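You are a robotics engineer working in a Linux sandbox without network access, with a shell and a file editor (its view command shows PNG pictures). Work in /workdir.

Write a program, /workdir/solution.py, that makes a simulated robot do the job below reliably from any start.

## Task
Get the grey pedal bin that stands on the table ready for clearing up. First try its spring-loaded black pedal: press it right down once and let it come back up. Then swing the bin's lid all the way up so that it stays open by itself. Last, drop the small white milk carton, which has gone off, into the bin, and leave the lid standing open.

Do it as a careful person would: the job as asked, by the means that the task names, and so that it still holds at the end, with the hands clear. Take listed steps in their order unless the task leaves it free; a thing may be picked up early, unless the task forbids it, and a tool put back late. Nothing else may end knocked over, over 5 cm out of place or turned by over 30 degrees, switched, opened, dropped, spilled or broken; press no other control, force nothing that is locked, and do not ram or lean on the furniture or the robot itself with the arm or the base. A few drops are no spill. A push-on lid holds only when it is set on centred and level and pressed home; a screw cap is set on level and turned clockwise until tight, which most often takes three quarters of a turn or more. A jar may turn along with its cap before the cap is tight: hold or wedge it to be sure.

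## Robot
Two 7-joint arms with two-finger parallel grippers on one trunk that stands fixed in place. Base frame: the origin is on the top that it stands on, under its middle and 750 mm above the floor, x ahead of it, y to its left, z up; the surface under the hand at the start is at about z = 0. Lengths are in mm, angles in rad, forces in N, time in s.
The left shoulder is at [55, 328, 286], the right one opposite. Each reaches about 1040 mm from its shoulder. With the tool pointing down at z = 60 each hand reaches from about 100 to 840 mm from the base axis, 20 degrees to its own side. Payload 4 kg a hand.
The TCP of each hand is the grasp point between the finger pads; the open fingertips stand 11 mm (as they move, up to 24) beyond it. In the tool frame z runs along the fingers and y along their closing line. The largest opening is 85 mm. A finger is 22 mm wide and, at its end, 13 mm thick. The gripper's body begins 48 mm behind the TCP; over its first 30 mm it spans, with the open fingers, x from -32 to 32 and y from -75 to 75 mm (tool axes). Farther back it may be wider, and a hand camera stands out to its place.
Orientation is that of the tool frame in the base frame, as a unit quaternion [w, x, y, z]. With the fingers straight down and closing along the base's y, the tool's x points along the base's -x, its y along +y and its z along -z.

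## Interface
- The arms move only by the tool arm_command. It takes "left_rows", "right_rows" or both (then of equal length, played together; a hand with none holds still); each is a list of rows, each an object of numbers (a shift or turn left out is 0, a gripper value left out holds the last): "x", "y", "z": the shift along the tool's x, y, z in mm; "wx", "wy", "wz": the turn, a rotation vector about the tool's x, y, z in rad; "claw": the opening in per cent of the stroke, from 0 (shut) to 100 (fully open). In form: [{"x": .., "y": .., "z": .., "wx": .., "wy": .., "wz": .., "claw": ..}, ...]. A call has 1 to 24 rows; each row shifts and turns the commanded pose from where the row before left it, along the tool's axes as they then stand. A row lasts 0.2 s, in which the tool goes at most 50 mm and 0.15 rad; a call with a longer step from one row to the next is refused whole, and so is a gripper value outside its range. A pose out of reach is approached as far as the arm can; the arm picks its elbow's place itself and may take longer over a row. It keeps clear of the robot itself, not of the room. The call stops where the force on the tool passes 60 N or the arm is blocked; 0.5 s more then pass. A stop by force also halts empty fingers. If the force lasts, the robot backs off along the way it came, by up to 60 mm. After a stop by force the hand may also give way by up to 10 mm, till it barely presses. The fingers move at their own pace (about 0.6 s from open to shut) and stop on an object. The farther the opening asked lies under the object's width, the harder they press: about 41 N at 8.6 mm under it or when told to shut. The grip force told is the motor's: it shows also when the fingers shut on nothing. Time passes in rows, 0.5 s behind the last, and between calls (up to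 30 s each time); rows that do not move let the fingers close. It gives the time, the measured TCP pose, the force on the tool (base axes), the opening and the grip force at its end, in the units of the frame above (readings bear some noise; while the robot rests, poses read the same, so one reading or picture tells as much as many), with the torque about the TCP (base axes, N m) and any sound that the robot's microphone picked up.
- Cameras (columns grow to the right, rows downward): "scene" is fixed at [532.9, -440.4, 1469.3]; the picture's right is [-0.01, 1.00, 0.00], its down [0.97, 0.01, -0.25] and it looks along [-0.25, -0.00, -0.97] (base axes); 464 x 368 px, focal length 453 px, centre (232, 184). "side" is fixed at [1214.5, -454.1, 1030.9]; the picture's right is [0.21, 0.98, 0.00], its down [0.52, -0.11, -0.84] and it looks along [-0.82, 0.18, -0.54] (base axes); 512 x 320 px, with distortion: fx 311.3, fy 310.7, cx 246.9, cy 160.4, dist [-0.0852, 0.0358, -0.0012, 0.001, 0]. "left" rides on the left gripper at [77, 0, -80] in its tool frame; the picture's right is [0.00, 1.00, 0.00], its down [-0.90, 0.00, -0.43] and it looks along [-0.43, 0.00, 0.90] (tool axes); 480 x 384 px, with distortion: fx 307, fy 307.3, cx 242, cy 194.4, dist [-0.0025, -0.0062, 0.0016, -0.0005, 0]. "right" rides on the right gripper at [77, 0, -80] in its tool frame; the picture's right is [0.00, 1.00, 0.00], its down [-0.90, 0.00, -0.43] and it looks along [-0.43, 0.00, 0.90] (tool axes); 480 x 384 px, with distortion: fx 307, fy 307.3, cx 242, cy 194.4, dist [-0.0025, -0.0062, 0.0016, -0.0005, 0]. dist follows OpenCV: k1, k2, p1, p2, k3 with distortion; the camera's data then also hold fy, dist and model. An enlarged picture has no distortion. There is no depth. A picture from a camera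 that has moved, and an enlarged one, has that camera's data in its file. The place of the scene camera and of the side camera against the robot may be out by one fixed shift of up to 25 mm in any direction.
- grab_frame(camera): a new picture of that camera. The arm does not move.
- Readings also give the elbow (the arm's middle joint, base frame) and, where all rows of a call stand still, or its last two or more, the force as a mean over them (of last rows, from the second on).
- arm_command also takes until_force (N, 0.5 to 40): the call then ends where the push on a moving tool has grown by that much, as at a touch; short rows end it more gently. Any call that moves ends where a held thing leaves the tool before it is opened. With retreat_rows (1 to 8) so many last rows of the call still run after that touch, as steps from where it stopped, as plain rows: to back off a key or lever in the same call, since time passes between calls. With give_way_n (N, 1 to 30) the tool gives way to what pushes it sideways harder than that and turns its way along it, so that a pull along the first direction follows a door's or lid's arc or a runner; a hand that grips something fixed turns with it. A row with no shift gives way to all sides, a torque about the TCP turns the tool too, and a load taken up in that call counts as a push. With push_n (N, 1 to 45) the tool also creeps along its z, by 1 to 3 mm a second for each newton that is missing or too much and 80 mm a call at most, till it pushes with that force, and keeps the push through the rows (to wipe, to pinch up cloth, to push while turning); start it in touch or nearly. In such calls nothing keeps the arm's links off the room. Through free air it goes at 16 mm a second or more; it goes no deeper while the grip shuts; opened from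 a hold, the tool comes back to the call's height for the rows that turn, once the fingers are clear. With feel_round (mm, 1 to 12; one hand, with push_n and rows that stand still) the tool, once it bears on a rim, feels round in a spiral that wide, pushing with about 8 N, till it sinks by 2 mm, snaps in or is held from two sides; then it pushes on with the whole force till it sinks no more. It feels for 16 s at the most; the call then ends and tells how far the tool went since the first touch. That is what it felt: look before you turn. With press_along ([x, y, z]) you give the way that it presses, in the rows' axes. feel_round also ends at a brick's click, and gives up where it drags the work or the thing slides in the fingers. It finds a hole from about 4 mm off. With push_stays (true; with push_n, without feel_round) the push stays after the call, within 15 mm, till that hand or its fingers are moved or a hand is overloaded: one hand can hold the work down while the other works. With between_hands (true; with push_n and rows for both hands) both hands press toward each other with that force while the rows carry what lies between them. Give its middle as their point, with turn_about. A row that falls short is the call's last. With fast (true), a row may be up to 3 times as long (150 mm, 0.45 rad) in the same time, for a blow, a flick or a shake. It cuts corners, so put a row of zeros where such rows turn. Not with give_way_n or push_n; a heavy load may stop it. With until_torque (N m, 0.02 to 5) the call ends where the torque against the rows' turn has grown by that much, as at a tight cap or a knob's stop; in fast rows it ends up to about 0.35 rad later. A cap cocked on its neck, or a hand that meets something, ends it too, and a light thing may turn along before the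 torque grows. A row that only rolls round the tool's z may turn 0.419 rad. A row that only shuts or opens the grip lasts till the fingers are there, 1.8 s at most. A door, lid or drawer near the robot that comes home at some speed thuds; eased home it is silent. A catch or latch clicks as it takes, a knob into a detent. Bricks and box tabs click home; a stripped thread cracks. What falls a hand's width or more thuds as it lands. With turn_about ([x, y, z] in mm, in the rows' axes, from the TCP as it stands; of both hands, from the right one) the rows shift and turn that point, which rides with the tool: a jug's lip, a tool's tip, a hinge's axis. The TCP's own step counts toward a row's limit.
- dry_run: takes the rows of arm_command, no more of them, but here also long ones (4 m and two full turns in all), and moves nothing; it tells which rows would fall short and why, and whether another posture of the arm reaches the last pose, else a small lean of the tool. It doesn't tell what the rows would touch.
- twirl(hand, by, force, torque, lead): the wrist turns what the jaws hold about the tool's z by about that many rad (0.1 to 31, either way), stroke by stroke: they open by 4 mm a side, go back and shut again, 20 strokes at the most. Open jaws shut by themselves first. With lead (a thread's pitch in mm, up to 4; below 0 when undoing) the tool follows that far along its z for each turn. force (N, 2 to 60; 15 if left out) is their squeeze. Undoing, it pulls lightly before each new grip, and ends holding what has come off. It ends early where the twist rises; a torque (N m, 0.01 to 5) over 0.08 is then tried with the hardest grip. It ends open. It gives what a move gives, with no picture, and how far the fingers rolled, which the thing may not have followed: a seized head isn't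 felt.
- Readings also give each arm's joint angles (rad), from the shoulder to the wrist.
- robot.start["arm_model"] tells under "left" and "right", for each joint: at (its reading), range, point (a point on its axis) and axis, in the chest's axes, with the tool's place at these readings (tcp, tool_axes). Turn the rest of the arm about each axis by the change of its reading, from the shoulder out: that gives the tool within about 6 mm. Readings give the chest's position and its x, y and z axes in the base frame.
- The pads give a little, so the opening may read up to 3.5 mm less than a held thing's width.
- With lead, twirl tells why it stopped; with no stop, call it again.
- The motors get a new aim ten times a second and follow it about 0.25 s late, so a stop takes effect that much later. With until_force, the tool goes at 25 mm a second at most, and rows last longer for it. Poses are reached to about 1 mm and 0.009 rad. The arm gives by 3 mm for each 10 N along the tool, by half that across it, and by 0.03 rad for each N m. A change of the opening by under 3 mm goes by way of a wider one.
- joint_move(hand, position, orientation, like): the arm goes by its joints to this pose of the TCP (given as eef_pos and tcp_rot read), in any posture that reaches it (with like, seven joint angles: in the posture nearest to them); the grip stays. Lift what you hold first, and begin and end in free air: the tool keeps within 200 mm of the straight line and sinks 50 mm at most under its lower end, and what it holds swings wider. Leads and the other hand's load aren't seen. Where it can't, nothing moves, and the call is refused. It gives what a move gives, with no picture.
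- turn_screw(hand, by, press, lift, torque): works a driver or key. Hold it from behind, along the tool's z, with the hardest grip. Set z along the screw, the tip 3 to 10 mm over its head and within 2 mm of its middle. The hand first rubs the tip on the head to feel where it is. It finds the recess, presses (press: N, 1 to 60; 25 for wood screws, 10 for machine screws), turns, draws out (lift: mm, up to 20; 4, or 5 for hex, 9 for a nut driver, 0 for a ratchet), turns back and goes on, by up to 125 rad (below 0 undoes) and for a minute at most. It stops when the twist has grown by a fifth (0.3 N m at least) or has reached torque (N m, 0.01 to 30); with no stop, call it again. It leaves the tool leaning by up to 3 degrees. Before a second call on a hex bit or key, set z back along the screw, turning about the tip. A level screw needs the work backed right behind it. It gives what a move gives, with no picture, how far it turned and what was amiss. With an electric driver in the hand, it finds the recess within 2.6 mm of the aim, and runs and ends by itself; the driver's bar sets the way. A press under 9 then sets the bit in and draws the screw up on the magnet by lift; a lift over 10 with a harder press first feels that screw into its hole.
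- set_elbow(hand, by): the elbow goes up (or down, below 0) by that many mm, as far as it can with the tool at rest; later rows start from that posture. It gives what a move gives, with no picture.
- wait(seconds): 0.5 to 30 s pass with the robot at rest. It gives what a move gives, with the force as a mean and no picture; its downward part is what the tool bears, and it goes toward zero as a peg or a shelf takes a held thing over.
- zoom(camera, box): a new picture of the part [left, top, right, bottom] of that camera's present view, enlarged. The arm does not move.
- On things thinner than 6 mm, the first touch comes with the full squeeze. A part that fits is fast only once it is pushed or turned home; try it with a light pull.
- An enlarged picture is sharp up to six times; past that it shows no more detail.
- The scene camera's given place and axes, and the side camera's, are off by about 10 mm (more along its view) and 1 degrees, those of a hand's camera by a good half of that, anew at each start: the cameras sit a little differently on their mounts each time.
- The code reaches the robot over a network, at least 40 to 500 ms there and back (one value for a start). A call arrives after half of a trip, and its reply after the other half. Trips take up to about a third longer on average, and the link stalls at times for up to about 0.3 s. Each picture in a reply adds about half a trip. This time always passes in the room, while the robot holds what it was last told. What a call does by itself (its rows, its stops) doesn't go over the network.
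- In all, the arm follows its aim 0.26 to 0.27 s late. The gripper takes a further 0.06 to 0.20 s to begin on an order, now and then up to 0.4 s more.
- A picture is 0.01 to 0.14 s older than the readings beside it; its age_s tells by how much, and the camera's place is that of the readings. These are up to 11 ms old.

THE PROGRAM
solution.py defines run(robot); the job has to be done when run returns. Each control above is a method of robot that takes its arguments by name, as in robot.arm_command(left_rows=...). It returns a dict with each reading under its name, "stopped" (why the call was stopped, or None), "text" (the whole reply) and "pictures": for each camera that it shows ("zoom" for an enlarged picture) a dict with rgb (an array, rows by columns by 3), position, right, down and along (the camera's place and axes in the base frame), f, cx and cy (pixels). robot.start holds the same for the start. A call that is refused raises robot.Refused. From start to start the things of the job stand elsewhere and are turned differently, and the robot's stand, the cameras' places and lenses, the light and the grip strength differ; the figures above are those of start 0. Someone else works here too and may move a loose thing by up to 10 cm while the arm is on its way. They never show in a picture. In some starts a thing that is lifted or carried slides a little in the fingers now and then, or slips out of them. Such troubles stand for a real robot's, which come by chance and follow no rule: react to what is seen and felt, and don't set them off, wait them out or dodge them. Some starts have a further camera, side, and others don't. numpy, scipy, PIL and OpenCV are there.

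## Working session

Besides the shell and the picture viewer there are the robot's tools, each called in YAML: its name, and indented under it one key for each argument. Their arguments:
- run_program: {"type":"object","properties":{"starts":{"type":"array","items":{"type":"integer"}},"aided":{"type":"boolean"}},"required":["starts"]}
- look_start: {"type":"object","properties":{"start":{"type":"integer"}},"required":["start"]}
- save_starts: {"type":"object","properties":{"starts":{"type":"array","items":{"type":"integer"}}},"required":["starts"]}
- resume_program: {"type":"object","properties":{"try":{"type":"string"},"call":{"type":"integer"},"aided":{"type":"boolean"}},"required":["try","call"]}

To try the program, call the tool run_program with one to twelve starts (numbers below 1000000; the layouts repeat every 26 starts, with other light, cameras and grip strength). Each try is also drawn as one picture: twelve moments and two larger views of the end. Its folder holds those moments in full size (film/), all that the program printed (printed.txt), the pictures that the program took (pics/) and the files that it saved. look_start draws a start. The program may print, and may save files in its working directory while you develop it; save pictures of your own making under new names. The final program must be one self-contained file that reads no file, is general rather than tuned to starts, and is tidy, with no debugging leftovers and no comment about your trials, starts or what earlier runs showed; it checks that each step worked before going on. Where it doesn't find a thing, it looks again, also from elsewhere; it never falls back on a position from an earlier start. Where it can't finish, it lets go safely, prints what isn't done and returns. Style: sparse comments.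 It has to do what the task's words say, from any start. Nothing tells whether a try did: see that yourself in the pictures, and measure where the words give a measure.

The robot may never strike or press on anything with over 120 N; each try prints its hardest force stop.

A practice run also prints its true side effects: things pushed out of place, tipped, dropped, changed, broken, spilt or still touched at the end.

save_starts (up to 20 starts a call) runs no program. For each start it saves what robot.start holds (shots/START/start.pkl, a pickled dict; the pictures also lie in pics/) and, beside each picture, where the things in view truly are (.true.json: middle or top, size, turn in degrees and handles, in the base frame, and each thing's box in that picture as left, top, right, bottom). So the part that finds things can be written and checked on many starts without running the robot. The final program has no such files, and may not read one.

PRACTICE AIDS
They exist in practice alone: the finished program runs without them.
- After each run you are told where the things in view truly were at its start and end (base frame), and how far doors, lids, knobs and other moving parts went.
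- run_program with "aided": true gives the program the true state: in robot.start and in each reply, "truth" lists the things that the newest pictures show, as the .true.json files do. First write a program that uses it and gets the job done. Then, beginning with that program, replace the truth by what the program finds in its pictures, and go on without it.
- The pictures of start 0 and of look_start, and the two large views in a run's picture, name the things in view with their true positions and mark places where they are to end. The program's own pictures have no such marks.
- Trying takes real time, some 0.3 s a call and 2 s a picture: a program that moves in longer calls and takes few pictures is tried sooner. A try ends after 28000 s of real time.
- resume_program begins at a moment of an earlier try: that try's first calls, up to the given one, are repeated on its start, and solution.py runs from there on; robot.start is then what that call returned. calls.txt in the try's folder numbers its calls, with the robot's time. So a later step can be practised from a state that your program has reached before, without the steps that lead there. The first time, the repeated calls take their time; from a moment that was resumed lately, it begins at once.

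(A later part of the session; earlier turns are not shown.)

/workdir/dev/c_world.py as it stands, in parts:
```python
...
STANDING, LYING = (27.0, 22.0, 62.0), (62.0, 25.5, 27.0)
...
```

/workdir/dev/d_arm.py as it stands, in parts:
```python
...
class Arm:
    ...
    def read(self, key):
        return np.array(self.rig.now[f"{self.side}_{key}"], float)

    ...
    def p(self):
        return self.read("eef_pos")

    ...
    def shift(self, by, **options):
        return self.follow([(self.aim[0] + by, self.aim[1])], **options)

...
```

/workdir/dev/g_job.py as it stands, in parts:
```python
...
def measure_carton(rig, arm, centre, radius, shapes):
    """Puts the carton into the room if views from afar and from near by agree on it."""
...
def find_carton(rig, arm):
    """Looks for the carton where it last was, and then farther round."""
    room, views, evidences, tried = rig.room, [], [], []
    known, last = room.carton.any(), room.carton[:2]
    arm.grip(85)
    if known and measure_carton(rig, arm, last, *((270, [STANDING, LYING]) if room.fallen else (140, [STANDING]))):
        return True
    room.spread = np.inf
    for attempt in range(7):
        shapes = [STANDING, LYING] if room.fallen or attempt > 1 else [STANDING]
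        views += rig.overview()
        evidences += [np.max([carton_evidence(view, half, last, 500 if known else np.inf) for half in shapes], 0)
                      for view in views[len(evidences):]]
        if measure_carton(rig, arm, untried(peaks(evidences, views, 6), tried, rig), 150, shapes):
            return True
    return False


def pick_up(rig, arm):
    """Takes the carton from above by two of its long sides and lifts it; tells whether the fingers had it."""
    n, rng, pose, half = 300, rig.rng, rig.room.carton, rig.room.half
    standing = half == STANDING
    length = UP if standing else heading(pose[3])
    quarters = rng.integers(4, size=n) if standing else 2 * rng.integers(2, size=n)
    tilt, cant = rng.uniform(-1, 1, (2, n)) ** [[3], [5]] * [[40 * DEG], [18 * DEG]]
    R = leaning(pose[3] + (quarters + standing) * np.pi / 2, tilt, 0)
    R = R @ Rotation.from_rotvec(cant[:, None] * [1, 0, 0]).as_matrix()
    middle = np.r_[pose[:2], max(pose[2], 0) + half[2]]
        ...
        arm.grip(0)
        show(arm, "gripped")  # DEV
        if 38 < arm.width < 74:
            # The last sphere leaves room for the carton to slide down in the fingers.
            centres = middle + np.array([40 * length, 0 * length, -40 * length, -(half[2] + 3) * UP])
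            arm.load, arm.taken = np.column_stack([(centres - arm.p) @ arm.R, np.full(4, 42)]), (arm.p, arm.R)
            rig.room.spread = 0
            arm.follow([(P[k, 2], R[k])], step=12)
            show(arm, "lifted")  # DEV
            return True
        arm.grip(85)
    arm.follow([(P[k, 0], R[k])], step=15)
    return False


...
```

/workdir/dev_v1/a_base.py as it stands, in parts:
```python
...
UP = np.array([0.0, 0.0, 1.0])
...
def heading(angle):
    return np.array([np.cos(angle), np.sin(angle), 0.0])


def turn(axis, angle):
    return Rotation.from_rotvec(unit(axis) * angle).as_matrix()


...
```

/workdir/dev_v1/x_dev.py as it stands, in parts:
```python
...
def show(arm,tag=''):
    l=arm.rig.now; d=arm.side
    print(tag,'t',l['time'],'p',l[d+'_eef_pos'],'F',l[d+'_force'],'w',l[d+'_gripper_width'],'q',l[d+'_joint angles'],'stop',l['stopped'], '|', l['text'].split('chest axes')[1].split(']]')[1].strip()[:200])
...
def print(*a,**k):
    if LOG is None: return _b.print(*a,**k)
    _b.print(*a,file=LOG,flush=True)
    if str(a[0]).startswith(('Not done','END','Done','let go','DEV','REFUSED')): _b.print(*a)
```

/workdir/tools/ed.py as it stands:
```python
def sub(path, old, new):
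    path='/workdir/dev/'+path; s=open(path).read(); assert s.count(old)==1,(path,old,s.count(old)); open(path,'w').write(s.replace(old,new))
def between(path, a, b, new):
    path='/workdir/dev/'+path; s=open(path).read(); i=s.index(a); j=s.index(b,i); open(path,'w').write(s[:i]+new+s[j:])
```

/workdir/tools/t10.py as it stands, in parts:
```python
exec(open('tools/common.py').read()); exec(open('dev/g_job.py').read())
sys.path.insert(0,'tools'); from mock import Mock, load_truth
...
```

run_program:
  starts: [150,151,159,153,164,165]

```text
start 150: the program ran to its end; ended at 269 s after 139 calls; force stops 0; side effects: none; picture: runs/022_start150/film.png
truly, at the start (base frame, mm): pedal middle [250.0, -420.0, 39.0], turned to -0.0 degrees (shut 0.0, open 6.0); pedal bin lid middle [250.0, -569.0, 363.0], turned to -0.0 degrees (shut 0.0, open 94.0); milk carton middle [462.0, -320.0, 62.0], turned 81.0 degrees; spool of braid middle [330.0, 300.0, 11.0], turned -98.0 degrees; long wooden rule middle [410.0, 411.0, 2.0], turned 0.0 degrees; pedal bin middle [250.0, -570.0, 173.0], turned -180.0 degrees; sorting tray middle [530.0, 260.0, 18.0], turned -90.0 degrees; magnifying glass middle [320.0, 150.0, 9.0], turned -10.0 degrees; hook rig middle [555.0, -364.0, 0.0]; hook pouch middle [333.0, -131.0, 11.0]; hook rig middle [575.0, -353.0, 0.0]; empty pouch middle [505.0, -168.0, 2.0]
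truly, at the end (base frame, mm): pedal middle [250.0, -420.0, 39.0], turned to -0.0 degrees (shut 0.0, open 6.0); pedal bin lid middle [250.0, -718.0, 474.0], turned to 94.0 degrees (shut 0.0, open 94.0); milk carton middle [272.0, -594.0, 50.0], turned 179.0 degrees; bin top [250.0, -570.0, 24.0], turned 180.0 degrees; spool of braid middle [330.0, 300.0, 11.0], turned -98.0 degrees; long wooden rule middle [410.0, 411.0, 2.0], turned 0.0 degrees; sorting tray middle [530.0, 260.0, 18.0], turned -90.0 degrees; magnifying glass middle [320.0, 150.0, 9.0], turned -10.0 degrees
truly, parts that move: pedal turns from 0 (shut) to 6 (open) degrees: -0 at the start, -0 to 6.5 on the way, -0 at the end; pedal bin lid turns from 0 (shut) to 94 (open) degrees: -0 at the start, -0 to 94 on the way, 94 at the end
DEV empty bin -> False
DEV harness offset [ 68.7  -69.93   0.  ]
DEV harness drop [ 392.5 -397.1  368. ]
let go at [ 392.5 -396.9  368.1] 202.2 heard: thud
let go at [ 253.7 -565.1  327.7] 258.3 heard: thud
Done: the pedal was tried, the carton is in the bin and the lid stands open.
END t 268.6

start 151: the program ran to its end; ended at 286 s after 137 calls; force stops 0; side effects: none; picture: runs/022_start151/film.png
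truly, at the start (base frame, mm): pedal middle [250.0, -420.0, 39.0], turned to -0.0 degrees (shut 0.0, open 6.0); pedal bin lid middle [250.0, -569.0, 363.0], turned to -0.0 degrees (shut 0.0, open 94.0); milk carton middle [491.0, -314.0, 62.0], turned 52.0 degrees; spool of braid middle [330.0, 300.0, 11.0], turned -98.0 degrees; long wooden rule middle [410.0, 411.0, 2.0], turned 0.0 degrees; pedal bin middle [250.0, -570.0, 173.0], turned -180.0 degrees; sorting tray middle [530.0, 260.0, 18.0], turned -90.0 degrees; magnifying glass middle [320.0, 150.0, 9.0], turned -10.0 degrees; hook rig middle [555.0, -364.0, 0.0]; hook pouch middle [333.0, -131.0, 11.0]; hook rig middle [575.0, -353.0, 0.0]; empty pouch middle [505.0, -168.0, 2.0]
truly, at the end (base frame, mm): pedal middle [250.0, -420.0, 39.0], turned to -0.0 degrees (shut 0.0, open 6.0); pedal bin lid middle [250.0, -718.0, 474.0], turned to 94.0 degrees (shut 0.0, open 94.0); milk carton middle [290.0, -596.0, 50.0], turned 131.0 degrees; bin top [250.0, -570.0, 24.0], turned -180.0 degrees; spool of braid middle [330.0, 300.0, 11.0], turned -98.0 degrees; long wooden rule middle [410.0, 411.0, 2.0], turned 0.0 degrees; sorting tray middle [530.0, 260.0, 18.0], turned -90.0 degrees; magnifying glass middle [320.0, 150.0, 9.0], turned -10.0 degrees
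truly, parts that move: pedal turns from 0 (shut) to 6 (open) degrees: -0 at the start, -0 to 6.5 on the way, -0 at the end; pedal bin lid turns from 0 (shut) to 94 (open) degrees: -0 at the start, -0 to 94 on the way, 94 at the end
DEV empty bin -> False
DEV harness offset [-42.38  26.81   0.  ]
DEV harness drop [ 386.9 -419.3  416.4]
let go at [ 386.8 -419.1  416.3] 205.4 heard: thud, click
let go at [ 266.  -561.6  330.6] 274.3 heard: thud
Done: the pedal was tried, the carton is in the bin and the lid stands open.
END t 286.1

start 159: the program ran to its end; ended at 242 s after 127 calls; force stops 0; side effects: none; picture: runs/022_start159/film.png
truly, at the start (base frame, mm): pedal middle [658.0, 615.0, 39.0], turned to -0.0 degrees (shut 0.0, open 6.0); pedal bin lid middle [552.0, 721.0, 363.0], turned to -0.0 degrees (shut 0.0, open 94.0); milk carton middle [663.0, 118.0, 63.0], turned 69.0 degrees; hook rig middle [430.0, 317.0, 0.0]; hook rig middle [406.0, 285.0, 0.0]; hook rig middle [437.0, 325.0, 0.0]; hook rig middle [475.0, 338.0, 0.0]; hook rig middle [482.0, 360.0, 0.0]; unsorted hook rig middle [302.0, -158.0, 0.0]
truly, at the end (base frame, mm): pedal middle [658.0, 615.0, 39.0], turned to -0.0 degrees (shut 0.0, open 6.0); pedal bin lid middle [447.0, 826.0, 474.0], turned to 94.0 degrees (shut 0.0, open 94.0); milk carton middle [590.0, 702.0, 53.0], turned -69.0 degrees; unsorted hook rig middle [302.0, -158.0, 0.0]
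truly, parts that move: pedal turns from 0 (shut) to 6 (open) degrees: -0 at the start, -0 to 6.5 on the way, -0 at the end; pedal bin lid turns from 0 (shut) to 94 (open) degrees: -0 at the start, -0 to 94 on the way, 94 at the end
DEV empty bin -> False
DEV harness offset [ 8.79 25.68  0.  ]
DEV harness drop [618.9 373.8 416.4]
let go at [619.1 373.8 416.2] 183.8 heard: thud
let go at [553.6 739.7 326.9] 233.7 heard: thud
Done: the pedal was tried, the carton is in the bin and the lid stands open.
END t 241.9

start 153: the program ran to its end; ended at 305 s after 132 calls; force stops 0; side effects: none; picture: runs/022_start153/film.png
truly, at the start (base frame, mm): pedal middle [250.0, -420.0, 39.0], turned to -0.0 degrees (shut 0.0, open 6.0); pedal bin lid middle [250.0, -569.0, 363.0], turned to -0.0 degrees (shut 0.0, open 94.0); milk carton middle [548.0, 21.0, 62.0], turned -43.0 degrees; spool of braid middle [330.0, 300.0, 11.0], turned -98.0 degrees; long wooden rule middle [410.0, 411.0, 2.0], turned 0.0 degrees; pedal bin middle [250.0, -570.0, 173.0], turned -180.0 degrees; sorting tray middle [530.0, 260.0, 18.0], turned -90.0 degrees; magnifying glass middle [320.0, 150.0, 9.0], turned -10.0 degrees; hook rig middle [555.0, -364.0, 0.0]; hook pouch middle [333.0, -131.0, 11.0]; hook rig middle [575.0, -353.0, 0.0]; empty pouch middle [505.0, -168.0, 2.0]
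truly, at the end (base frame, mm): pedal middle [250.0, -420.0, 39.0], turned to -0.0 degrees (shut 0.0, open 6.0); pedal bin lid middle [250.0, -718.0, 474.0], turned to 94.0 degrees (shut 0.0, open 94.0); milk carton middle [273.0, -548.0, 53.0], turned -60.0 degrees; spool of braid middle [330.0, 300.0, 11.0], turned -98.0 degrees; long wooden rule middle [410.0, 411.0, 2.0], turned 0.0 degrees; sorting tray middle [530.0, 260.0, 18.0], turned -90.0 degrees; magnifying glass middle [320.0, 150.0, 9.0], turned -10.0 degrees
truly, parts that move: pedal turns from 0 (shut) to 6 (open) degrees: -0 at the start, -0 to 6.5 on the way, -0 at the end; pedal bin lid turns from 0 (shut) to 94 (open) degrees: -0 at the start, -0 to 94 on the way, 94 at the end
DEV empty bin -> False
DEV harness offset [-66.43  66.95   0.  ]
DEV harness drop [ 432.6 -208.4  399.1]
let go at [ 432.5 -208.3  398.3] 227.8 heard: thud
let go at [ 246.3 -578.3  332.2] 287.5 heard: thud
Done: the pedal was tried, the carton is in the bin and the lid stands open.
END t 304.9

start 164: the program ran to its end; ended at 279 s after 139 calls; force stops 0; side effects: empty pouch was pushed out of place; picture: runs/022_start164/film.png
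truly, at the start (base frame, mm): pedal middle [250.0, -420.0, 39.0], turned to -0.0 degrees (shut 0.0, open 6.0); pedal bin lid middle [250.0, -569.0, 363.0], turned to -0.0 degrees (shut 0.0, open 94.0); milk carton middle [573.0, -114.0, 64.0], turned 123.0 degrees; spool of braid middle [330.0, 300.0, 11.0], turned -98.0 degrees; long wooden rule middle [410.0, 411.0, 2.0], turned 0.0 degrees; pedal bin middle [250.0, -570.0, 173.0], turned -180.0 degrees; sorting tray middle [530.0, 260.0, 18.0], turned -90.0 degrees; magnifying glass middle [320.0, 150.0, 9.0], turned -10.0 degrees; hook rig middle [555.0, -364.0, 0.0]; hook pouch middle [333.0, -131.0, 11.0]; hook rig middle [575.0, -353.0, 0.0]; empty pouch middle [505.0, -168.0, 2.0]
truly, at the end (base frame, mm): pedal middle [250.0, -420.0, 39.0], turned to -0.0 degrees (shut 0.0, open 6.0); pedal bin lid middle [250.0, -718.0, 474.0], turned to 94.0 degrees (shut 0.0, open 94.0); milk carton middle [256.0, -585.0, 53.0], turned 12.0 degrees; spool of braid middle [330.0, 300.0, 11.0], turned -98.0 degrees; long wooden rule middle [410.0, 411.0, 2.0], turned 0.0 degrees; sorting tray middle [530.0, 260.0, 18.0], turned -90.0 degrees; magnifying glass middle [320.0, 150.0, 9.0], turned -10.0 degrees
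truly, parts that move: pedal turns from 0 (shut) to 6 (open) degrees: -0 at the start, -0 to 6.5 on the way, -0 at the end; pedal bin lid turns from 0 (shut) to 94 (open) degrees: -0 at the start, -0 to 94 on the way, 94 at the end
DEV empty bin -> False
DEV harness offset [-38.63 -22.67   0.  ]
DEV harness drop [ 496.1 -215.5  318.9]
let go at [ 496.3 -215.3  318.7] 195.9 heard: thud
let go at [ 261.3 -566.2  329.1] 268.7 heard: thud
Done: the pedal was tried, the carton is in the bin and the lid stands open.
END t 279.0

start 165: the program ran to its end; ended at 303 s after 126 calls; force stops 0; side effects: none; picture: runs/022_start165/film.png
truly, at the start (base frame, mm): pedal middle [250.0, -420.0, 39.0], turned to -0.0 degrees (shut 0.0, open 6.0); pedal bin lid middle [250.0, -569.0, 363.0], turned to -0.0 degrees (shut 0.0, open 94.0); milk carton middle [582.0, -9.0, 62.0], turned -161.0 degrees; spool of braid middle [330.0, 300.0, 11.0], turned -98.0 degrees; long wooden rule middle [410.0, 411.0, 2.0], turned 0.0 degrees; pedal bin middle [250.0, -570.0, 173.0], turned -180.0 degrees; sorting tray middle [530.0, 260.0, 18.0], turned -90.0 degrees; magnifying glass middle [320.0, 150.0, 9.0], turned -10.0 degrees; hook rig middle [555.0, -364.0, 0.0]; hook pouch middle [333.0, -131.0, 11.0]; hook rig middle [575.0, -353.0, 0.0]; empty pouch middle [505.0, -168.0, 2.0]
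truly, at the end (base frame, mm): pedal middle [250.0, -420.0, 39.0], turned to -0.0 degrees (shut 0.0, open 6.0); pedal bin lid middle [250.0, -718.0, 474.0], turned to 94.0 degrees (shut 0.0, open 94.0); milk carton middle [241.0, -619.0, 53.0], turned 61.0 degrees; bin top [250.0, -570.0, 24.0], turned -180.0 degrees; spool of braid middle [330.0, 300.0, 11.0], turned -98.0 degrees; long wooden rule middle [410.0, 411.0, 2.0], turned 0.0 degrees; sorting tray middle [530.0, 260.0, 18.0], turned -90.0 degrees; magnifying glass middle [320.0, 150.0, 9.0], turned -10.0 degrees
truly, parts that move: pedal turns from 0 (shut) to 6 (open) degrees: -0 at the start, -0 to 6.5 on the way, -0 at the end; pedal bin lid turns from 0 (shut) to 94 (open) degrees: -0 at the start, -0 to 94 on the way, 94 at the end
DEV empty bin -> False
DEV harness offset [ 4.93 68.57  0.  ]
DEV harness drop [ 520.6 -111.   298.9]
let go at [ 520.8 -110.9  298.7] 228.4 heard: thud
let go at [ 242.  -571.3  328.7] 289.3 heard: thud
Done: the pedal was tried, the carton is in the bin and the lid stands open.
END t 302.2
```

```bash
cd /workdir && cat tools/kept.py && grep -n -A60 'harness drop' runs/022_start164/log.txt | grep -v -e hop -e viewpoints | cut -c1-230 | head -40; python3 - <<'E'
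import pickle
st,K=pickle.load(open('/workdir/runs/022_start164/views.pkl','rb'))
print([(i,k[0],k[1]['now']['time']) for i,k in enumerate(K)])
E
```

```text
exec(open('tools/common.py').read())
# kept.py run [first [scale [cols]]]
rig,V=load_kept(glob.glob('runs/'+sys.argv[1])[0]); a=int(sys.argv[2]) if len(sys.argv)>2 else 0; sc=float(sys.argv[3]) if len(sys.argv)>3 else 0.7; ims=[]
for k,v in list(enumerate(V))[a:]:
    im=cv2.resize(v.picture['rgb'][:,:,::-1],None,fx=sc,fy=sc,interpolation=cv2.INTER_AREA); cv2.putText(im,'%d %s'%(k,v.tag),(3,14),0,0.5,(0,255,255),1); ims.append(im)
cv2.imwrite('view/a.png',tile(ims,int(sys.argv[4]) if len(sys.argv)>4 else 4))
114:DEV harness drop [ 496.1 -215.5  318.9]
115-let go at [ 496.3 -215.3  318.7] 195.9 heard: thud
122-     (27.0, 22.0, 62.0) 0.33 [ 376.3 -183.3] 72.0
123-     (62.0, 25.5, 27.0) 0.47 [ 448.3 -207.3] 156.0
124-carton view 0 [ 496.3 -215.3] ((62.0, 25.5, 27.0), array([ 448.3 , -207.3 ,    0.  ,    2.72]))
128-     (27.0, 22.0, 62.0) 0.28 [ 338.3 -157.3] 72.0
129-     (62.0, 25.5, 27.0) 0.50 [ 448.3 -202.3] 156.0
130-carton view 1 [ 448.3 -207.3] ((62.0, 25.5, 27.0), array([ 448.3 , -202.3 ,    0.  ,    2.72]))
131-carton fit [ 447.95 -206.06    2.77    2.82] [0.62 1.   0.45 1.   0.7  1.  ] 0.7169331297109177
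134-     (27.0, 22.0, 62.0) 0.31 [ 373.3 -157.3] 156.0
135-     (62.0, 25.5, 27.0) 0.52 [ 448.3 -207.3] 156.0
136-carton view 2 [ 448.3 -202.3] ((62.0, 25.5, 27.0), array([ 448.3 , -207.3 ,    0.  ,    2.72]))
137-carton fit [ 449.6  -205.96   -1.82    2.79] [0.44 1.   0.58 1.   0.73 1.  ] 0.6474895512476511
140-     (27.0, 22.0, 62.0) 0.32 [ 338.3 -142.3] 72.0
141-     (62.0, 25.5, 27.0) 0.60 [ 448.3 -207.3] 156.0
142-carton view 3 [ 448.3 -207.3] ((62.0, 25.5, 27.0), array([ 448.3 , -207.3 ,    0.  ,    2.72]))
143-carton fit [ 448.48 -204.26    3.08    2.77] [0.61 1.   0.65 1.   0.59 1.  ] 0.7729203743536971
144-  begin 1481 1215 free 20 cost 0.0 [ 0.3   0.42 -0.01  1.87  0.    0.85 -0.68]
146-pregrasp [-1.61 -3.18 -0.44  0.05] [[0.63 1.  ]] 0.003947908966444845 1.7703026745429062e-07 0
147-down t 246.7 p [447.7, -204.5, 32.4] F [0.5, 0.1, 0.0] w 85.5 q [0.318, 0.66, 0.012, 1.984, -0.017, 0.501, -0.661] stop None | 
148-gripped t 248.5 p [448.0, -204.3, 32.2] F [0.3, 0.0, 1.4] w 51.7 q [0.316, 0.661, 0.012, 1.983, -0.017, 0.499, -0.66] stop None | 
149-lifted t 251.1 p [448.7, -204.1, 142.7] F [-0.6, 0.2, -3.0] w 51.7 q [0.323, 0.438, 0.019, 1.883, -0.012, 0.822, -0.665] stop None | 
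150-  begin 869 252 free 27 cost 6.0 [-0.37 -0.2   0.28  1.46  0.19  1.61 -0.83]
154-over t 258.1 p [260.8, -566.9, 496.7] F [0.8, 0.1, -2.6] w 51.7 q [-0.349, -0.201, 0.297, 1.459, 0.194, 1.609, -0.84] stop None | 
155-lowered t 267.4 p [261.3, -566.2, 329.0] F [0.2, 0.3, -2.6] w 51.7 q [-0.375, -0.213, 0.304, 2.009, 0.216, 1.079, -0.916] stop None | 
156-let go at [ 261.3 -566.2  329.1] 268.7 heard: thud
159-inside 7123 [0.02 0.05 0.27] 4088
162-lid 0.8158439738977822 0.0
163-Done: the pedal was tried, the carton is in the bin and the lid stands open.
164-END t 279.0
[(0, 'scene', 0.0), (1, 'side', 0.0), (2, 'left', 0.0), (3, 'right', 0.0), (4, 'right', 13.6), (5, 'scene', 13.6), (6, 'side', 13.6), (7, 'right', 19.4), (8, 'right', 23.5), (9, 'scene', 25.5), (10, 'side', 25.5), (11, 'left', 25.5), (12, 'right', 25.5), (13, 'carton', 42.8), (14, 'carton', 47.4), (15, 'inplace', 54.2), (16, 'inplace', 113.2), (17, 'lid', 140.4), (18, 'inside', 146.5), (19, 'inside', 148.8), (20, 'inside', 150.9), (21, 'carton', 157.1), (22, 'carton', 160.7), (23, 'pregrasp', 166.4), (24, 'carton', 171.8), (25, 'carton', 175.7), (26, 'pregrasp', 181.6), (27, 'carton', 201.3), (28, 'carton', 207.1), (29, 'carton', 214.3), (30, 'carton', 220.8), (31, 'carton', 228.8), (32, 'carton', 235.9), (33, 'pregrasp', 240.0), (34, 'over', 258.1), (35, 'inside', 273.7), (36, 'lid', 279.0)]
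```

```bash
cd /workdir && python3 tools/kept.py 022_start164 24 0.7 4
```

```text
(no output)
```

View /workdir/view/a.png

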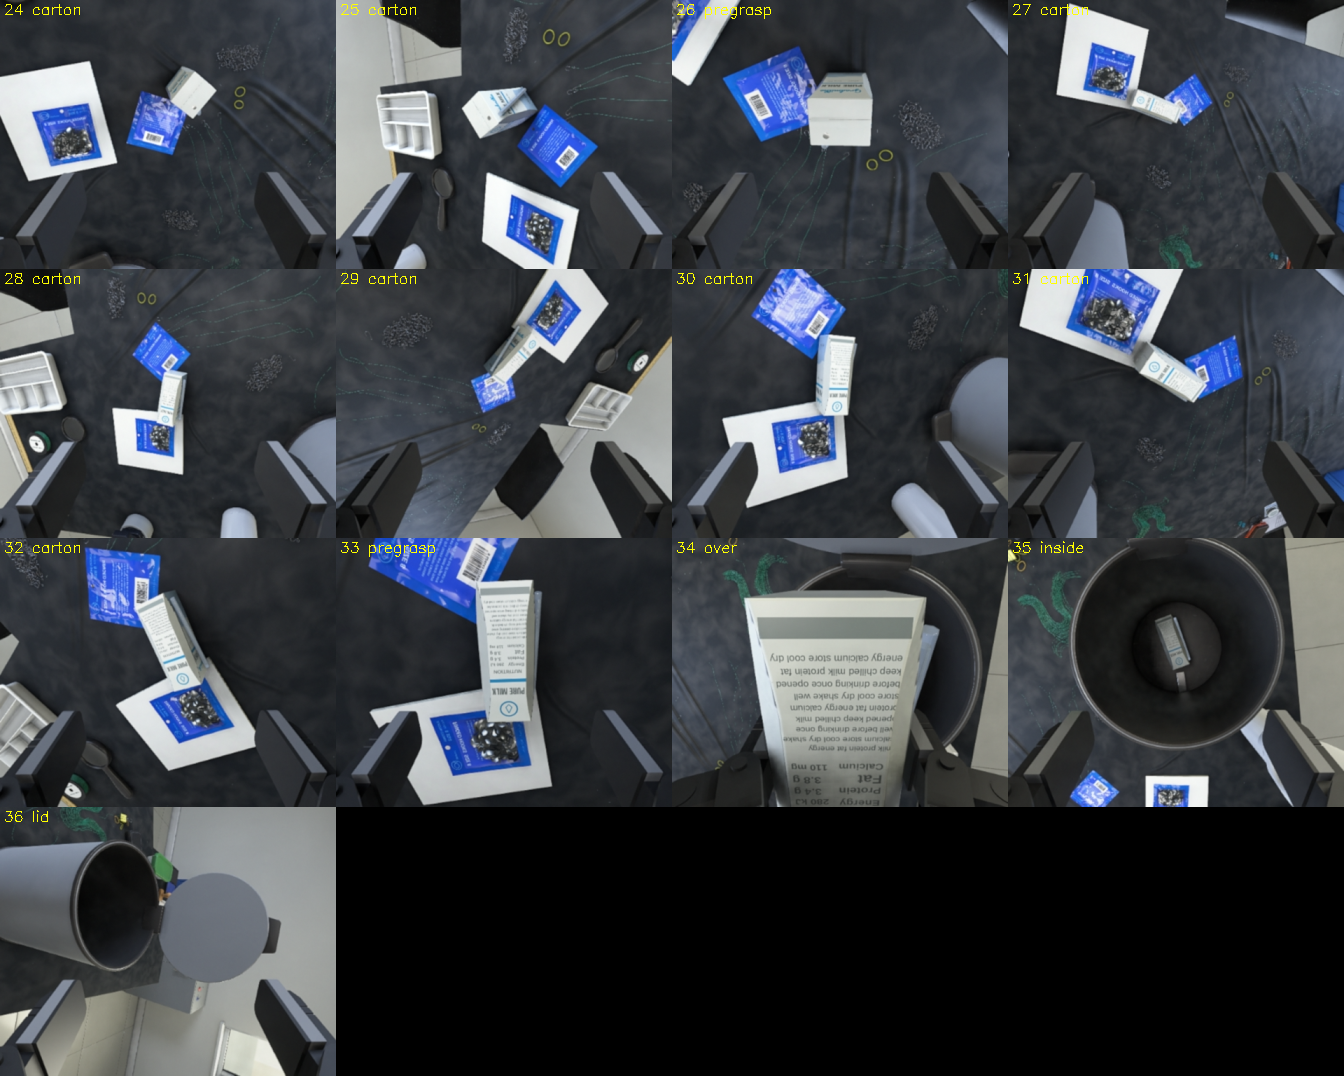

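```bash
cd /workdir && python3 - <<'E'
exec(open('tools/ed.py').read())
sub('g_job.py','''    if known and measure_carton(rig, arm, last, *((270, [STANDING, LYING]) if room.fallen else (140, [STANDING]))):
        return True
    room.spread = np.inf
    for attempt in range(7):
        shapes = [STANDING, LYING] if room.fallen or attempt > 1 else [STANDING]
''','''    if known and not room.fallen and measure_carton(rig, arm, last, 140, [STANDING]):
        return True
    room.spread = np.inf
    if known and measure_carton(rig, arm, last, 270, [STANDING, LYING]):
        return True
    for attempt in range(7):
        shapes = [STANDING, LYING] if known or attempt > 1 else [STANDING]
''')
sub('g_job.py','''            show(arm, "lifted")  # DEV
            return True
''','''            show(arm, "lifted")  # DEV
            if arm.holding:
                return True
''')
sub('g_job.py','lifts it; tells whether the fingers had it.','lifts it; tells whether the fingers have it.')
import glob,pickle
print([ (r[5:],'side' in [k[0] for k in pickle.load(open(r+'/views.pkl','rb'))[1]]) for r in sorted(glob.glob('runs/01[678]*')+glob.glob('runs/022*'))])
E
cat > dev/z_bump.py <<'E'

# practice harness: the first grasp goes to a wrong place unchecked; the first carry gives up
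_pick_up, _fit, _drop_in = pick_up, fit, drop_in
_S = {'n': 0}
def pick_up(rig, arm):
    global fit
    _S['n'] += 1
    if _S['n'] > 1: return _pick_up(rig, arm)
    rng = np.random.default_rng(int(rig.now['time'] * 10))
    d = heading(rng.uniform(0, 7)) * rng.uniform(22, 55); rig.room.carton = rig.room.carton + np.r_[d, 0]
    print('DEV harness offset in carton axes', d @ turn(UP, rig.room.carton[3]))
    fit = lambda views, shape, guesses, *a: (guesses[0][0], None, np.ones((1, 2)))
    got = _pick_up(rig, arm); fit = _fit
    print('DEV got', got, arm.width)
    return got
E
cat > dev/z_quit.py <<'E'

# practice harness: the carry gives up
def drop_in(rig, arm):
    if arm.p[2] < 300: arm.shift([-30, -60, 150])
E
tools/build.sh e_see.py f_find.py x_dev.py g_job.py z_bump.py
```

```text
[('016_start19', True), ('016_start22', True), ('017_start131', True), ('017_start132', True), ('017_start134', True), ('017_start135', True), ('017_start136', True), ('017_start137', True), ('017_start138', True), ('017_start142', True), ('018_start133', True), ('018_start139', True), ('018_start140', True), ('018_start141', True), ('018_start143', True), ('018_start144', True), ('018_start145', True), ('018_start146', True), ('018_start147', True), ('018_start148', True), ('022_start150', True), ('022_start151', True), ('022_start153', True), ('022_start159', True), ('022_start164', True), ('022_start165', True)]
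```

run_program:
  starts: [166,167,168,169,170,171]

```text
start 166: the program ran to its end; ended at 247 s after 105 calls; force stops 0; side effects: none; picture: runs/023_start166/film.png
truly, at the start (base frame, mm): pedal middle [250.0, -420.0, 39.0], turned to -0.0 degrees (shut 0.0, open 6.0); pedal bin lid middle [250.0, -569.0, 363.0], turned to -0.0 degrees (shut 0.0, open 94.0); milk carton middle [487.0, -71.0, 63.0], turned -134.0 degrees; spool of braid middle [330.0, 300.0, 11.0], turned -98.0 degrees; long wooden rule middle [410.0, 411.0, 2.0], turned 0.0 degrees; pedal bin middle [250.0, -570.0, 173.0], turned -180.0 degrees; sorting tray middle [530.0, 260.0, 18.0], turned -90.0 degrees; magnifying glass middle [320.0, 150.0, 9.0], turned -10.0 degrees; hook rig middle [555.0, -364.0, 0.0]; hook pouch middle [333.0, -131.0, 11.0]; hook rig middle [575.0, -353.0, 0.0]; empty pouch middle [505.0, -169.0, 2.0]
truly, at the end (base frame, mm): pedal middle [250.0, -420.0, 39.0], turned to -0.0 degrees (shut 0.0, open 6.0); pedal bin lid middle [250.0, -718.0, 474.0], turned to 94.0 degrees (shut 0.0, open 94.0); milk carton middle [296.0, -597.0, 87.0], turned 93.0 degrees; bin top [250.0, -570.0, 24.0], turned -180.0 degrees; spool of braid middle [330.0, 300.0, 11.0], turned -98.0 degrees; long wooden rule middle [410.0, 411.0, 2.0], turned 0.0 degrees; sorting tray middle [530.0, 260.0, 18.0], turned -90.0 degrees; magnifying glass middle [320.0, 150.0, 9.0], turned -10.0 degrees
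truly, parts that move: pedal turns from 0 (shut) to 6 (open) degrees: -0 at the start, -0 to 6.5 on the way, -0 at the end; pedal bin lid turns from 0 (shut) to 94 (open) degrees: -0 at the start, -0 to 94 on the way, 94 at the end
DEV harness offset in carton axes [33.97 -7.2   0.  ]
DEV got False 85.1
let go at [ 246.3 -559.2  357.1] 235.5 heard: thud
Done: the pedal was tried, the carton is in the bin and the lid stands open.
END t 245.8

start 167: the program ran to its end; ended at 236 s after 117 calls; force stops 0; side effects: none; picture: runs/023_start167/film.png
truly, at the start (base frame, mm): pedal middle [250.0, -420.0, 39.0], turned to -0.0 degrees (shut 0.0, open 6.0); pedal bin lid middle [250.0, -569.0, 363.0], turned to -0.0 degrees (shut 0.0, open 94.0); milk carton middle [524.0, 16.0, 62.0], turned 97.0 degrees; spool of braid middle [330.0, 300.0, 11.0], turned -98.0 degrees; long wooden rule middle [410.0, 411.0, 2.0], turned 0.0 degrees; pedal bin middle [250.0, -570.0, 173.0], turned -180.0 degrees; sorting tray middle [530.0, 260.0, 18.0], turned -90.0 degrees; magnifying glass middle [320.0, 150.0, 9.0], turned -10.0 degrees; hook rig middle [555.0, -364.0, 0.0]; hook pouch middle [333.0, -131.0, 11.0]; hook rig middle [575.0, -353.0, 0.0]; empty pouch middle [505.0, -168.0, 2.0]
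truly, at the end (base frame, mm): pedal middle [250.0, -420.0, 39.0], turned to -0.0 degrees (shut 0.0, open 6.0); pedal bin lid middle [250.0, -718.0, 474.0], turned to 94.0 degrees (shut 0.0, open 94.0); milk carton middle [218.0, -537.0, 50.0], turned -166.0 degrees; spool of braid middle [330.0, 300.0, 11.0], turned -98.0 degrees; long wooden rule middle [410.0, 411.0, 2.0], turned 0.0 degrees; sorting tray middle [530.0, 260.0, 18.0], turned -90.0 degrees; magnifying glass middle [320.0, 150.0, 9.0], turned -10.0 degrees
truly, parts that move: pedal turns from 0 (shut) to 6 (open) degrees: -0 at the start, -0 to 6.5 on the way, -0 at the end; pedal bin lid turns from 0 (shut) to 94 (open) degrees: -0 at the start, -0 to 94 on the way, 94 at the end
DEV harness offset in carton axes [-9.94 39.11  0.  ]
DEV got False 84.7
let go at [ 240.3 -570.   357.5] 218.9 heard: thud
Done: the pedal was tried, the carton is in the bin and the lid stands open.
END t 235.4

start 168: the program ran to its end; ended at 229 s after 108 calls; force stops 0; side effects: none; picture: runs/023_start168/film.png
truly, at the start (base frame, mm): pedal middle [658.0, 615.0, 39.0], turned to -0.0 degrees (shut 0.0, open 6.0); pedal bin lid middle [552.0, 721.0, 363.0], turned to -0.0 degrees (shut 0.0, open 94.0); milk carton middle [650.0, 230.0, 65.0], turned 67.0 degrees; hook rig middle [430.0, 317.0, 0.0]; hook rig middle [406.0, 285.0, 0.0]; hook rig middle [437.0, 325.0, 0.0]; hook rig middle [475.0, 338.0, 0.0]; hook rig middle [482.0, 360.0, 0.0]; unsorted hook rig middle [302.0, -158.0, 0.0]
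truly, at the end (base frame, mm): pedal middle [658.0, 615.0, 39.0], turned to -0.0 degrees (shut 0.0, open 6.0); pedal bin lid middle [447.0, 826.0, 474.0], turned to 94.0 degrees (shut 0.0, open 94.0); milk carton middle [597.0, 712.0, 86.0], turned -154.0 degrees; bin top [552.0, 721.0, 24.0], turned 45.0 degrees; unsorted hook rig middle [302.0, -158.0, 0.0]
truly, parts that move: pedal turns from 0 (shut) to 6 (open) degrees: -0 at the start, -0 to 6.5 on the way, -0 at the end; pedal bin lid turns from 0 (shut) to 94 (open) degrees: -0 at the start, -0 to 94 on the way, 94 at the end
DEV harness offset in carton axes [24.76 33.67  0.  ]
DEV got False 85.3
let go at [545.8 682.3 356.9] 212.8 heard: thud
Done: the pedal was tried, the carton is in the bin and the lid stands open.
END t 228.8

start 169: the program ran to its end; ended at 304 s after 145 calls; force stops 0; side effects: none; picture: runs/023_start169/film.png
truly, at the start (base frame, mm): pedal middle [250.0, -420.0, 39.0], turned to -0.0 degrees (shut 0.0, open 6.0); pedal bin lid middle [250.0, -569.0, 363.0], turned to -0.0 degrees (shut 0.0, open 94.0); milk carton middle [505.0, -254.0, 63.0], turned 83.0 degrees; spool of braid middle [330.0, 300.0, 11.0], turned -98.0 degrees; long wooden rule middle [410.0, 411.0, 2.0], turned 0.0 degrees; pedal bin middle [250.0, -570.0, 173.0], turned -180.0 degrees; sorting tray middle [530.0, 260.0, 18.0], turned -90.0 degrees; magnifying glass middle [320.0, 150.0, 9.0], turned -10.0 degrees; hook rig middle [555.0, -364.0, 0.0]; hook pouch middle [333.0, -131.0, 11.0]; hook rig middle [575.0, -353.0, 0.0]; empty pouch middle [505.0, -167.0, 2.0]
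truly, at the end (base frame, mm): pedal middle [250.0, -420.0, 39.0], turned to -0.0 degrees (shut 0.0, open 6.0); pedal bin lid middle [250.0, -718.0, 474.0], turned to 94.0 degrees (shut 0.0, open 94.0); milk carton middle [232.0, -596.0, 53.0], turned -43.0 degrees; spool of braid middle [330.0, 300.0, 11.0], turned -98.0 degrees; long wooden rule middle [410.0, 411.0, 2.0], turned 0.0 degrees; sorting tray middle [530.0, 260.0, 18.0], turned -90.0 degrees; magnifying glass middle [320.0, 150.0, 9.0], turned -10.0 degrees
truly, parts that move: pedal turns from 0 (shut) to 6 (open) degrees: -0 at the start, -0 to 6.5 on the way, -0 at the end; pedal bin lid turns from 0 (shut) to 94 (open) degrees: -0 at the start, -0 to 94 on the way, 94 at the end
DEV harness offset in carton axes [-14.82  35.36   0.  ]
DEV got False 84.9
let go at [ 474.6 -361.1  384.9] 199.7 heard: thud
stopped (right hand): the held thing left the tool; the commanded pose is now the measured one
let go at [ 614.5 -300.6  140. ] 240.7 stopped (right hand): the held thing left the tool; the commanded pose is now the measured one
let go at [ 246.4 -569.2  329.2] 291.2 heard: thud
Done: the pedal was tried, the carton is in the bin and the lid stands open.
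END t 303.5

start 170: the program ran to its end; ended at 262 s after 118 calls; force stops 0; side effects: none; picture: runs/023_start170/film.png
truly, at the start (base frame, mm): pedal middle [250.0, -420.0, 39.0], turned to -0.0 degrees (shut 0.0, open 6.0); pedal bin lid middle [250.0, -569.0, 363.0], turned to -0.0 degrees (shut 0.0, open 94.0); milk carton middle [474.0, 61.0, 62.0], turned -16.0 degrees; spool of braid middle [330.0, 300.0, 11.0], turned -98.0 degrees; long wooden rule middle [410.0, 411.0, 2.0], turned 0.0 degrees; pedal bin middle [250.0, -570.0, 173.0], turned -180.0 degrees; sorting tray middle [530.0, 260.0, 18.0], turned -90.0 degrees; magnifying glass middle [320.0, 150.0, 9.0], turned -10.0 degrees; hook rig middle [555.0, -364.0, 0.0]; hook pouch middle [333.0, -131.0, 11.0]; hook rig middle [575.0, -353.0, 0.0]; empty pouch middle [505.0, -168.0, 2.0]
truly, at the end (base frame, mm): pedal middle [250.0, -420.0, 39.0], turned to -0.0 degrees (shut 0.0, open 6.0); pedal bin lid middle [250.0, -718.0, 474.0], turned to 94.0 degrees (shut 0.0, open 94.0); milk carton middle [251.0, -613.0, 50.0], turned 167.0 degrees; bin top [250.0, -570.0, 24.0], turned -180.0 degrees; spool of braid middle [330.0, 300.0, 11.0], turned -98.0 degrees; long wooden rule middle [410.0, 411.0, 2.0], turned 0.0 degrees; sorting tray middle [530.0, 260.0, 18.0], turned -90.0 degrees; magnifying glass middle [320.0, 150.0, 9.0], turned -10.0 degrees
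truly, parts that move: pedal turns from 0 (shut) to 6 (open) degrees: -0 at the start, -0 to 6.5 on the way, -0 at the end; pedal bin lid turns from 0 (shut) to 94 (open) degrees: -0 at the start, -0 to 94 on the way, 94 at the end
DEV harness offset in carton axes [-19.04 -32.39   0.  ]
DEV got False 85.1
let go at [ 251.2 -557.4  361.5] 253.0 heard: thud
Done: the pedal was tried, the carton is in the bin and the lid stands open.
END t 261.6

start 171: the program ran to its end; ended at 263 s after 106 calls; force stops 0; side effects: none; picture: runs/023_start171/film.png
truly, at the start (base frame, mm): pedal middle [250.0, -420.0, 39.0], turned to -0.0 degrees (shut 0.0, open 6.0); pedal bin lid middle [250.0, -569.0, 363.0], turned to -0.0 degrees (shut 0.0, open 94.0); milk carton middle [479.0, 40.0, 62.0], turned -116.0 degrees; spool of braid middle [330.0, 300.0, 11.0], turned -98.0 degrees; long wooden rule middle [410.0, 411.0, 2.0], turned 0.0 degrees; pedal bin middle [250.0, -570.0, 173.0], turned -180.0 degrees; sorting tray middle [530.0, 260.0, 18.0], turned -90.0 degrees; magnifying glass middle [320.0, 150.0, 9.0], turned -10.0 degrees; hook rig middle [555.0, -364.0, 0.0]; hook pouch middle [333.0, -131.0, 11.0]; hook rig middle [575.0, -353.0, 0.0]; empty pouch middle [505.0, -168.0, 2.0]
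truly, at the end (base frame, mm): pedal middle [250.0, -420.0, 39.0], turned to -0.0 degrees (shut 0.0, open 6.0); pedal bin lid middle [250.0, -718.0, 474.0], turned to 94.0 degrees (shut 0.0, open 94.0); milk carton middle [222.0, -629.0, 90.0], turned 94.0 degrees; bin top [250.0, -570.0, 24.0], turned -180.0 degrees; spool of braid middle [330.0, 300.0, 11.0], turned -98.0 degrees; long wooden rule middle [410.0, 411.0, 2.0], turned 0.0 degrees; sorting tray middle [530.0, 260.0, 18.0], turned -90.0 degrees; magnifying glass middle [320.0, 150.0, 9.0], turned -10.0 degrees
truly, parts that move: pedal turns from 0 (shut) to 6 (open) degrees: -0 at the start, -0 to 6.5 on the way, -0 at the end; pedal bin lid turns from 0 (shut) to 94 (open) degrees: -0 at the start, -0 to 94 on the way, 94 at the end
DEV harness offset in carton axes [-24.9  -38.75   0.  ]
DEV got False 85.0
let go at [ 228.  -574.5  359.8] 250.3 heard: thud
Done: the pedal was tried, the carton is in the bin and the lid stands open.
END t 262.1
```

```bash
cd /workdir && python3 - <<'E'
import glob,pickle
no=[d for d in glob.glob('shots/*') if 'side' not in pickle.load(open(d+'/start.pkl','rb'))['pictures']]
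print(len(glob.glob('shots/*')),'without side:',no)
E
cat >> dev/z_quit.py <<'E'
_run = run
def run(robot):
    robot.start['pictures'].pop('side', None)
    _run(robot)
E
tools/build.sh e_see.py f_find.py x_dev.py g_job.py z_quit.py
```

```text
60 without side: []
```

run_program:
  starts: [172,174,189]

```text
start 172: the program ran to its end; ended at 215 s after 106 calls; force stops 0; side effects: none; picture: runs/024_start172/film.png
truly, at the start (base frame, mm): pedal middle [250.0, -420.0, 39.0], turned to -0.0 degrees (shut 0.0, open 6.0); pedal bin lid middle [250.0, -569.0, 363.0], turned to -0.0 degrees (shut 0.0, open 94.0); milk carton middle [479.0, 78.0, 62.0], turned -96.0 degrees; spool of braid middle [330.0, 300.0, 11.0], turned -98.0 degrees; long wooden rule middle [410.0, 411.0, 2.0], turned 0.0 degrees; pedal bin middle [250.0, -570.0, 173.0], turned -180.0 degrees; sorting tray middle [530.0, 260.0, 18.0], turned -90.0 degrees; magnifying glass middle [320.0, 150.0, 9.0], turned -10.0 degrees; hook rig middle [555.0, -364.0, 0.0]; hook pouch middle [333.0, -131.0, 11.0]; hook rig middle [575.0, -353.0, 0.0]; empty pouch middle [505.0, -168.0, 2.0]
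truly, at the end (base frame, mm): pedal middle [250.0, -420.0, 39.0], turned to -0.0 degrees (shut 0.0, open 6.0); pedal bin lid middle [250.0, -718.0, 474.0], turned to 94.0 degrees (shut 0.0, open 94.0); milk carton middle [477.0, 79.0, 62.0], turned -95.0 degrees; bin top [250.0, -570.0, 24.0], turned -180.0 degrees; magnifying glass middle [320.0, 150.0, 9.0], turned -10.0 degrees; sorting tray middle [530.0, 260.0, 18.0], turned -90.0 degrees; foam board middle [320.0, -103.0, 3.0], turned -99.0 degrees; hook pouch middle [333.0, -131.0, 11.0]; empty pouch middle [505.0, -168.0, 2.0]; spool of braid middle [330.0, 300.0, 11.0], turned -98.0 degrees; rubber band middle [686.0, -165.0, 1.0]; long wooden rule middle [410.0, 411.0, 2.0], turned 0.0 degrees; short fishing line middle [760.0, -104.0, 0.0]
truly, parts that move: pedal turns from 0 (shut) to 6 (open) degrees: -0 at the start, -0 to 6.5 on the way, -0 at the end; pedal bin lid turns from 0 (shut) to 94 (open) degrees: -0 at the start, -0 to 94 on the way, 94 at the end
let go at [479.9  75.5 177.3] 162.2 stopped in row 9 (right hand): the held thing left the tool; the commanded pose is now the measured one
Not done: drop the carton into the bin, leave the lid standing open (the carton could not be brought over the bin).
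let go at [476.   75.7 103.7] 212.2 
END t 214.6

start 174: the program ran to its end; ended at 198 s after 91 calls; force stops 0; side effects: none; picture: runs/024_start174/film.png
truly, at the start (base frame, mm): pedal middle [250.0, -420.0, 39.0], turned to -0.0 degrees (shut 0.0, open 6.0); pedal bin lid middle [250.0, -569.0, 363.0], turned to -0.0 degrees (shut 0.0, open 94.0); milk carton middle [446.0, -311.0, 62.0], turned -85.0 degrees; spool of braid middle [330.0, 300.0, 11.0], turned -98.0 degrees; long wooden rule middle [410.0, 411.0, 2.0], turned 0.0 degrees; pedal bin middle [250.0, -570.0, 173.0], turned -180.0 degrees; sorting tray middle [530.0, 260.0, 18.0], turned -90.0 degrees; magnifying glass middle [320.0, 150.0, 9.0], turned -10.0 degrees; hook rig middle [555.0, -364.0, 0.0]; hook pouch middle [333.0, -131.0, 11.0]; hook rig middle [575.0, -353.0, 0.0]; empty pouch middle [505.0, -168.0, 2.0]
truly, at the end (base frame, mm): pedal middle [250.0, -420.0, 39.0], turned to -0.0 degrees (shut 0.0, open 6.0); pedal bin lid middle [250.0, -718.0, 474.0], turned to 94.0 degrees (shut 0.0, open 94.0); milk carton middle [445.0, -310.0, 62.0], turned -85.0 degrees; bin top [250.0, -570.0, 24.0], turned -180.0 degrees; hook of the near heap middle [455.0, -383.0, 1.0], turned 146.0 degrees; hook of the near heap middle [454.0, -384.0, 1.0], turned 152.0 degrees; hook of the near heap middle [445.0, -386.0, 1.0], turned 154.0 degrees; hook of the near heap middle [459.0, -392.0, 2.0], turned -167.0 degrees; hook of the near heap middle [444.0, -388.0, 0.0], turned -99.0 degrees; hook of the near heap middle [444.0, -393.0, 2.0], turned 70.0 degrees; hook of the near heap middle [471.0, -389.0, 0.0], turned 39.0 degrees; hook of the near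 heap middle [469.0, -393.0, 1.0], turned 12.0 degrees; hook of the near heap middle [447.0, -399.0, 2.0], turned -102.0 degrees; hook of the near heap middle [454.0, -399.0, 2.0], turned 156.0 degrees; hook of the near heap middle [441.0, -397.0, 0.0], turned 82.0 degrees; hook of the near heap middle [453.0, -407.0, 3.0], turned -90.0 degrees
truly, parts that move: pedal turns from 0 (shut) to 6 (open) degrees: -0 at the start, -0 to 6.5 on the way, -0 at the end; pedal bin lid turns from 0 (shut) to 94 (open) degrees: -0 at the start, -0 to 94 on the way, 94 at the end
Not done: drop the carton into the bin, leave the lid standing open (the carton could not be brought over the bin).
let go at [ 445.1 -311.6  103.9] 194.9 
END t 197.4

start 189: the program ran to its end; ended at 510 s after 224 calls; force stops 0; side effects: none; picture: runs/024_start189/film.png
truly, at the start (base frame, mm): pedal middle [658.0, 615.0, 39.0], turned to -0.0 degrees (shut 0.0, open 6.0); pedal bin lid middle [552.0, 721.0, 363.0], turned to -0.0 degrees (shut 0.0, open 94.0); milk carton middle [718.0, 211.0, 64.0], turned -78.0 degrees; hook rig middle [430.0, 317.0, 0.0]; hook rig middle [406.0, 285.0, 0.0]; hook rig middle [437.0, 325.0, 0.0]; hook rig middle [475.0, 338.0, 0.0]; hook rig middle [482.0, 360.0, 0.0]; unsorted hook rig middle [302.0, -158.0, 0.0]
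truly, at the end (base frame, mm): pedal middle [658.0, 615.0, 39.0], turned to -0.0 degrees (shut 0.0, open 6.0); pedal bin lid middle [447.0, 826.0, 474.0], turned to 94.0 degrees (shut 0.0, open 94.0); milk carton middle [719.0, 210.0, 63.0], turned -40.0 degrees; bin top [552.0, 721.0, 24.0], turned 45.0 degrees; empty pouch middle [650.0, 260.0, 2.0]; tied hook middle [591.0, 237.0, 0.0], turned 175.0 degrees; hook pouch middle [803.0, 352.0, 11.0]; tied hook middle [566.0, 218.0, 1.0], turned 137.0 degrees; tied hook middle [558.0, 220.0, 0.0], turned 157.0 degrees; foam board middle [832.0, 341.0, 3.0], turned 126.0 degrees; tied hook middle [543.0, 189.0, 0.0], turned 118.0 degrees; rubber band middle [530.0, 127.0, 1.0]; rubber band middle [518.0, 150.0, 1.0]; short fishing line middle [520.0, 31.0, 0.0]; magnifying glass middle [1011.0, 163.0, 9.0], turned -145.0 degrees; hook rig middle [475.0, 338.0, 0.0]
truly, parts that move: pedal turns from 0 (shut) to 6 (open) degrees: -0 at the start, -0 to 6.5 on the way, -0 at the end; pedal bin lid turns from 0 (shut) to 94 (open) degrees: -0 at the start, -0 to 94 on the way, 94 at the end; clip jaw turns from 0 (shut) to 24 (open) degrees: -0 at the start, -0 to -0 on the way, -0 at the end; hook box lid turns from 0 (shut) to 160 (open) degrees: -0 at the start, -0 to -0 on the way, -0 at the end; clip jaw turns from 0 (shut) to 24 (open) degrees: -0 at the start, -0 to -0 on the way, -0 at the end; clip jaw turns from 0 (shut) to 24 (open) degrees: -0 at the start, -0 to -0 on the way, -0 at the end; phone side button slides from 0 (shut) to 1 (open) mm: -0 at the start, -0 to -0 on the way, -0 at the end; ink pad lid turns from 0 (shut) to 180 (open) degrees: 180 at the start, 180 to 180 on the way, 180 at the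 end
Not done: drop the carton into the bin, leave the lid standing open (the carton could not be brought over the bin).
let go at [721.  210.7 102.4] 507.6 
END t 510.2
```

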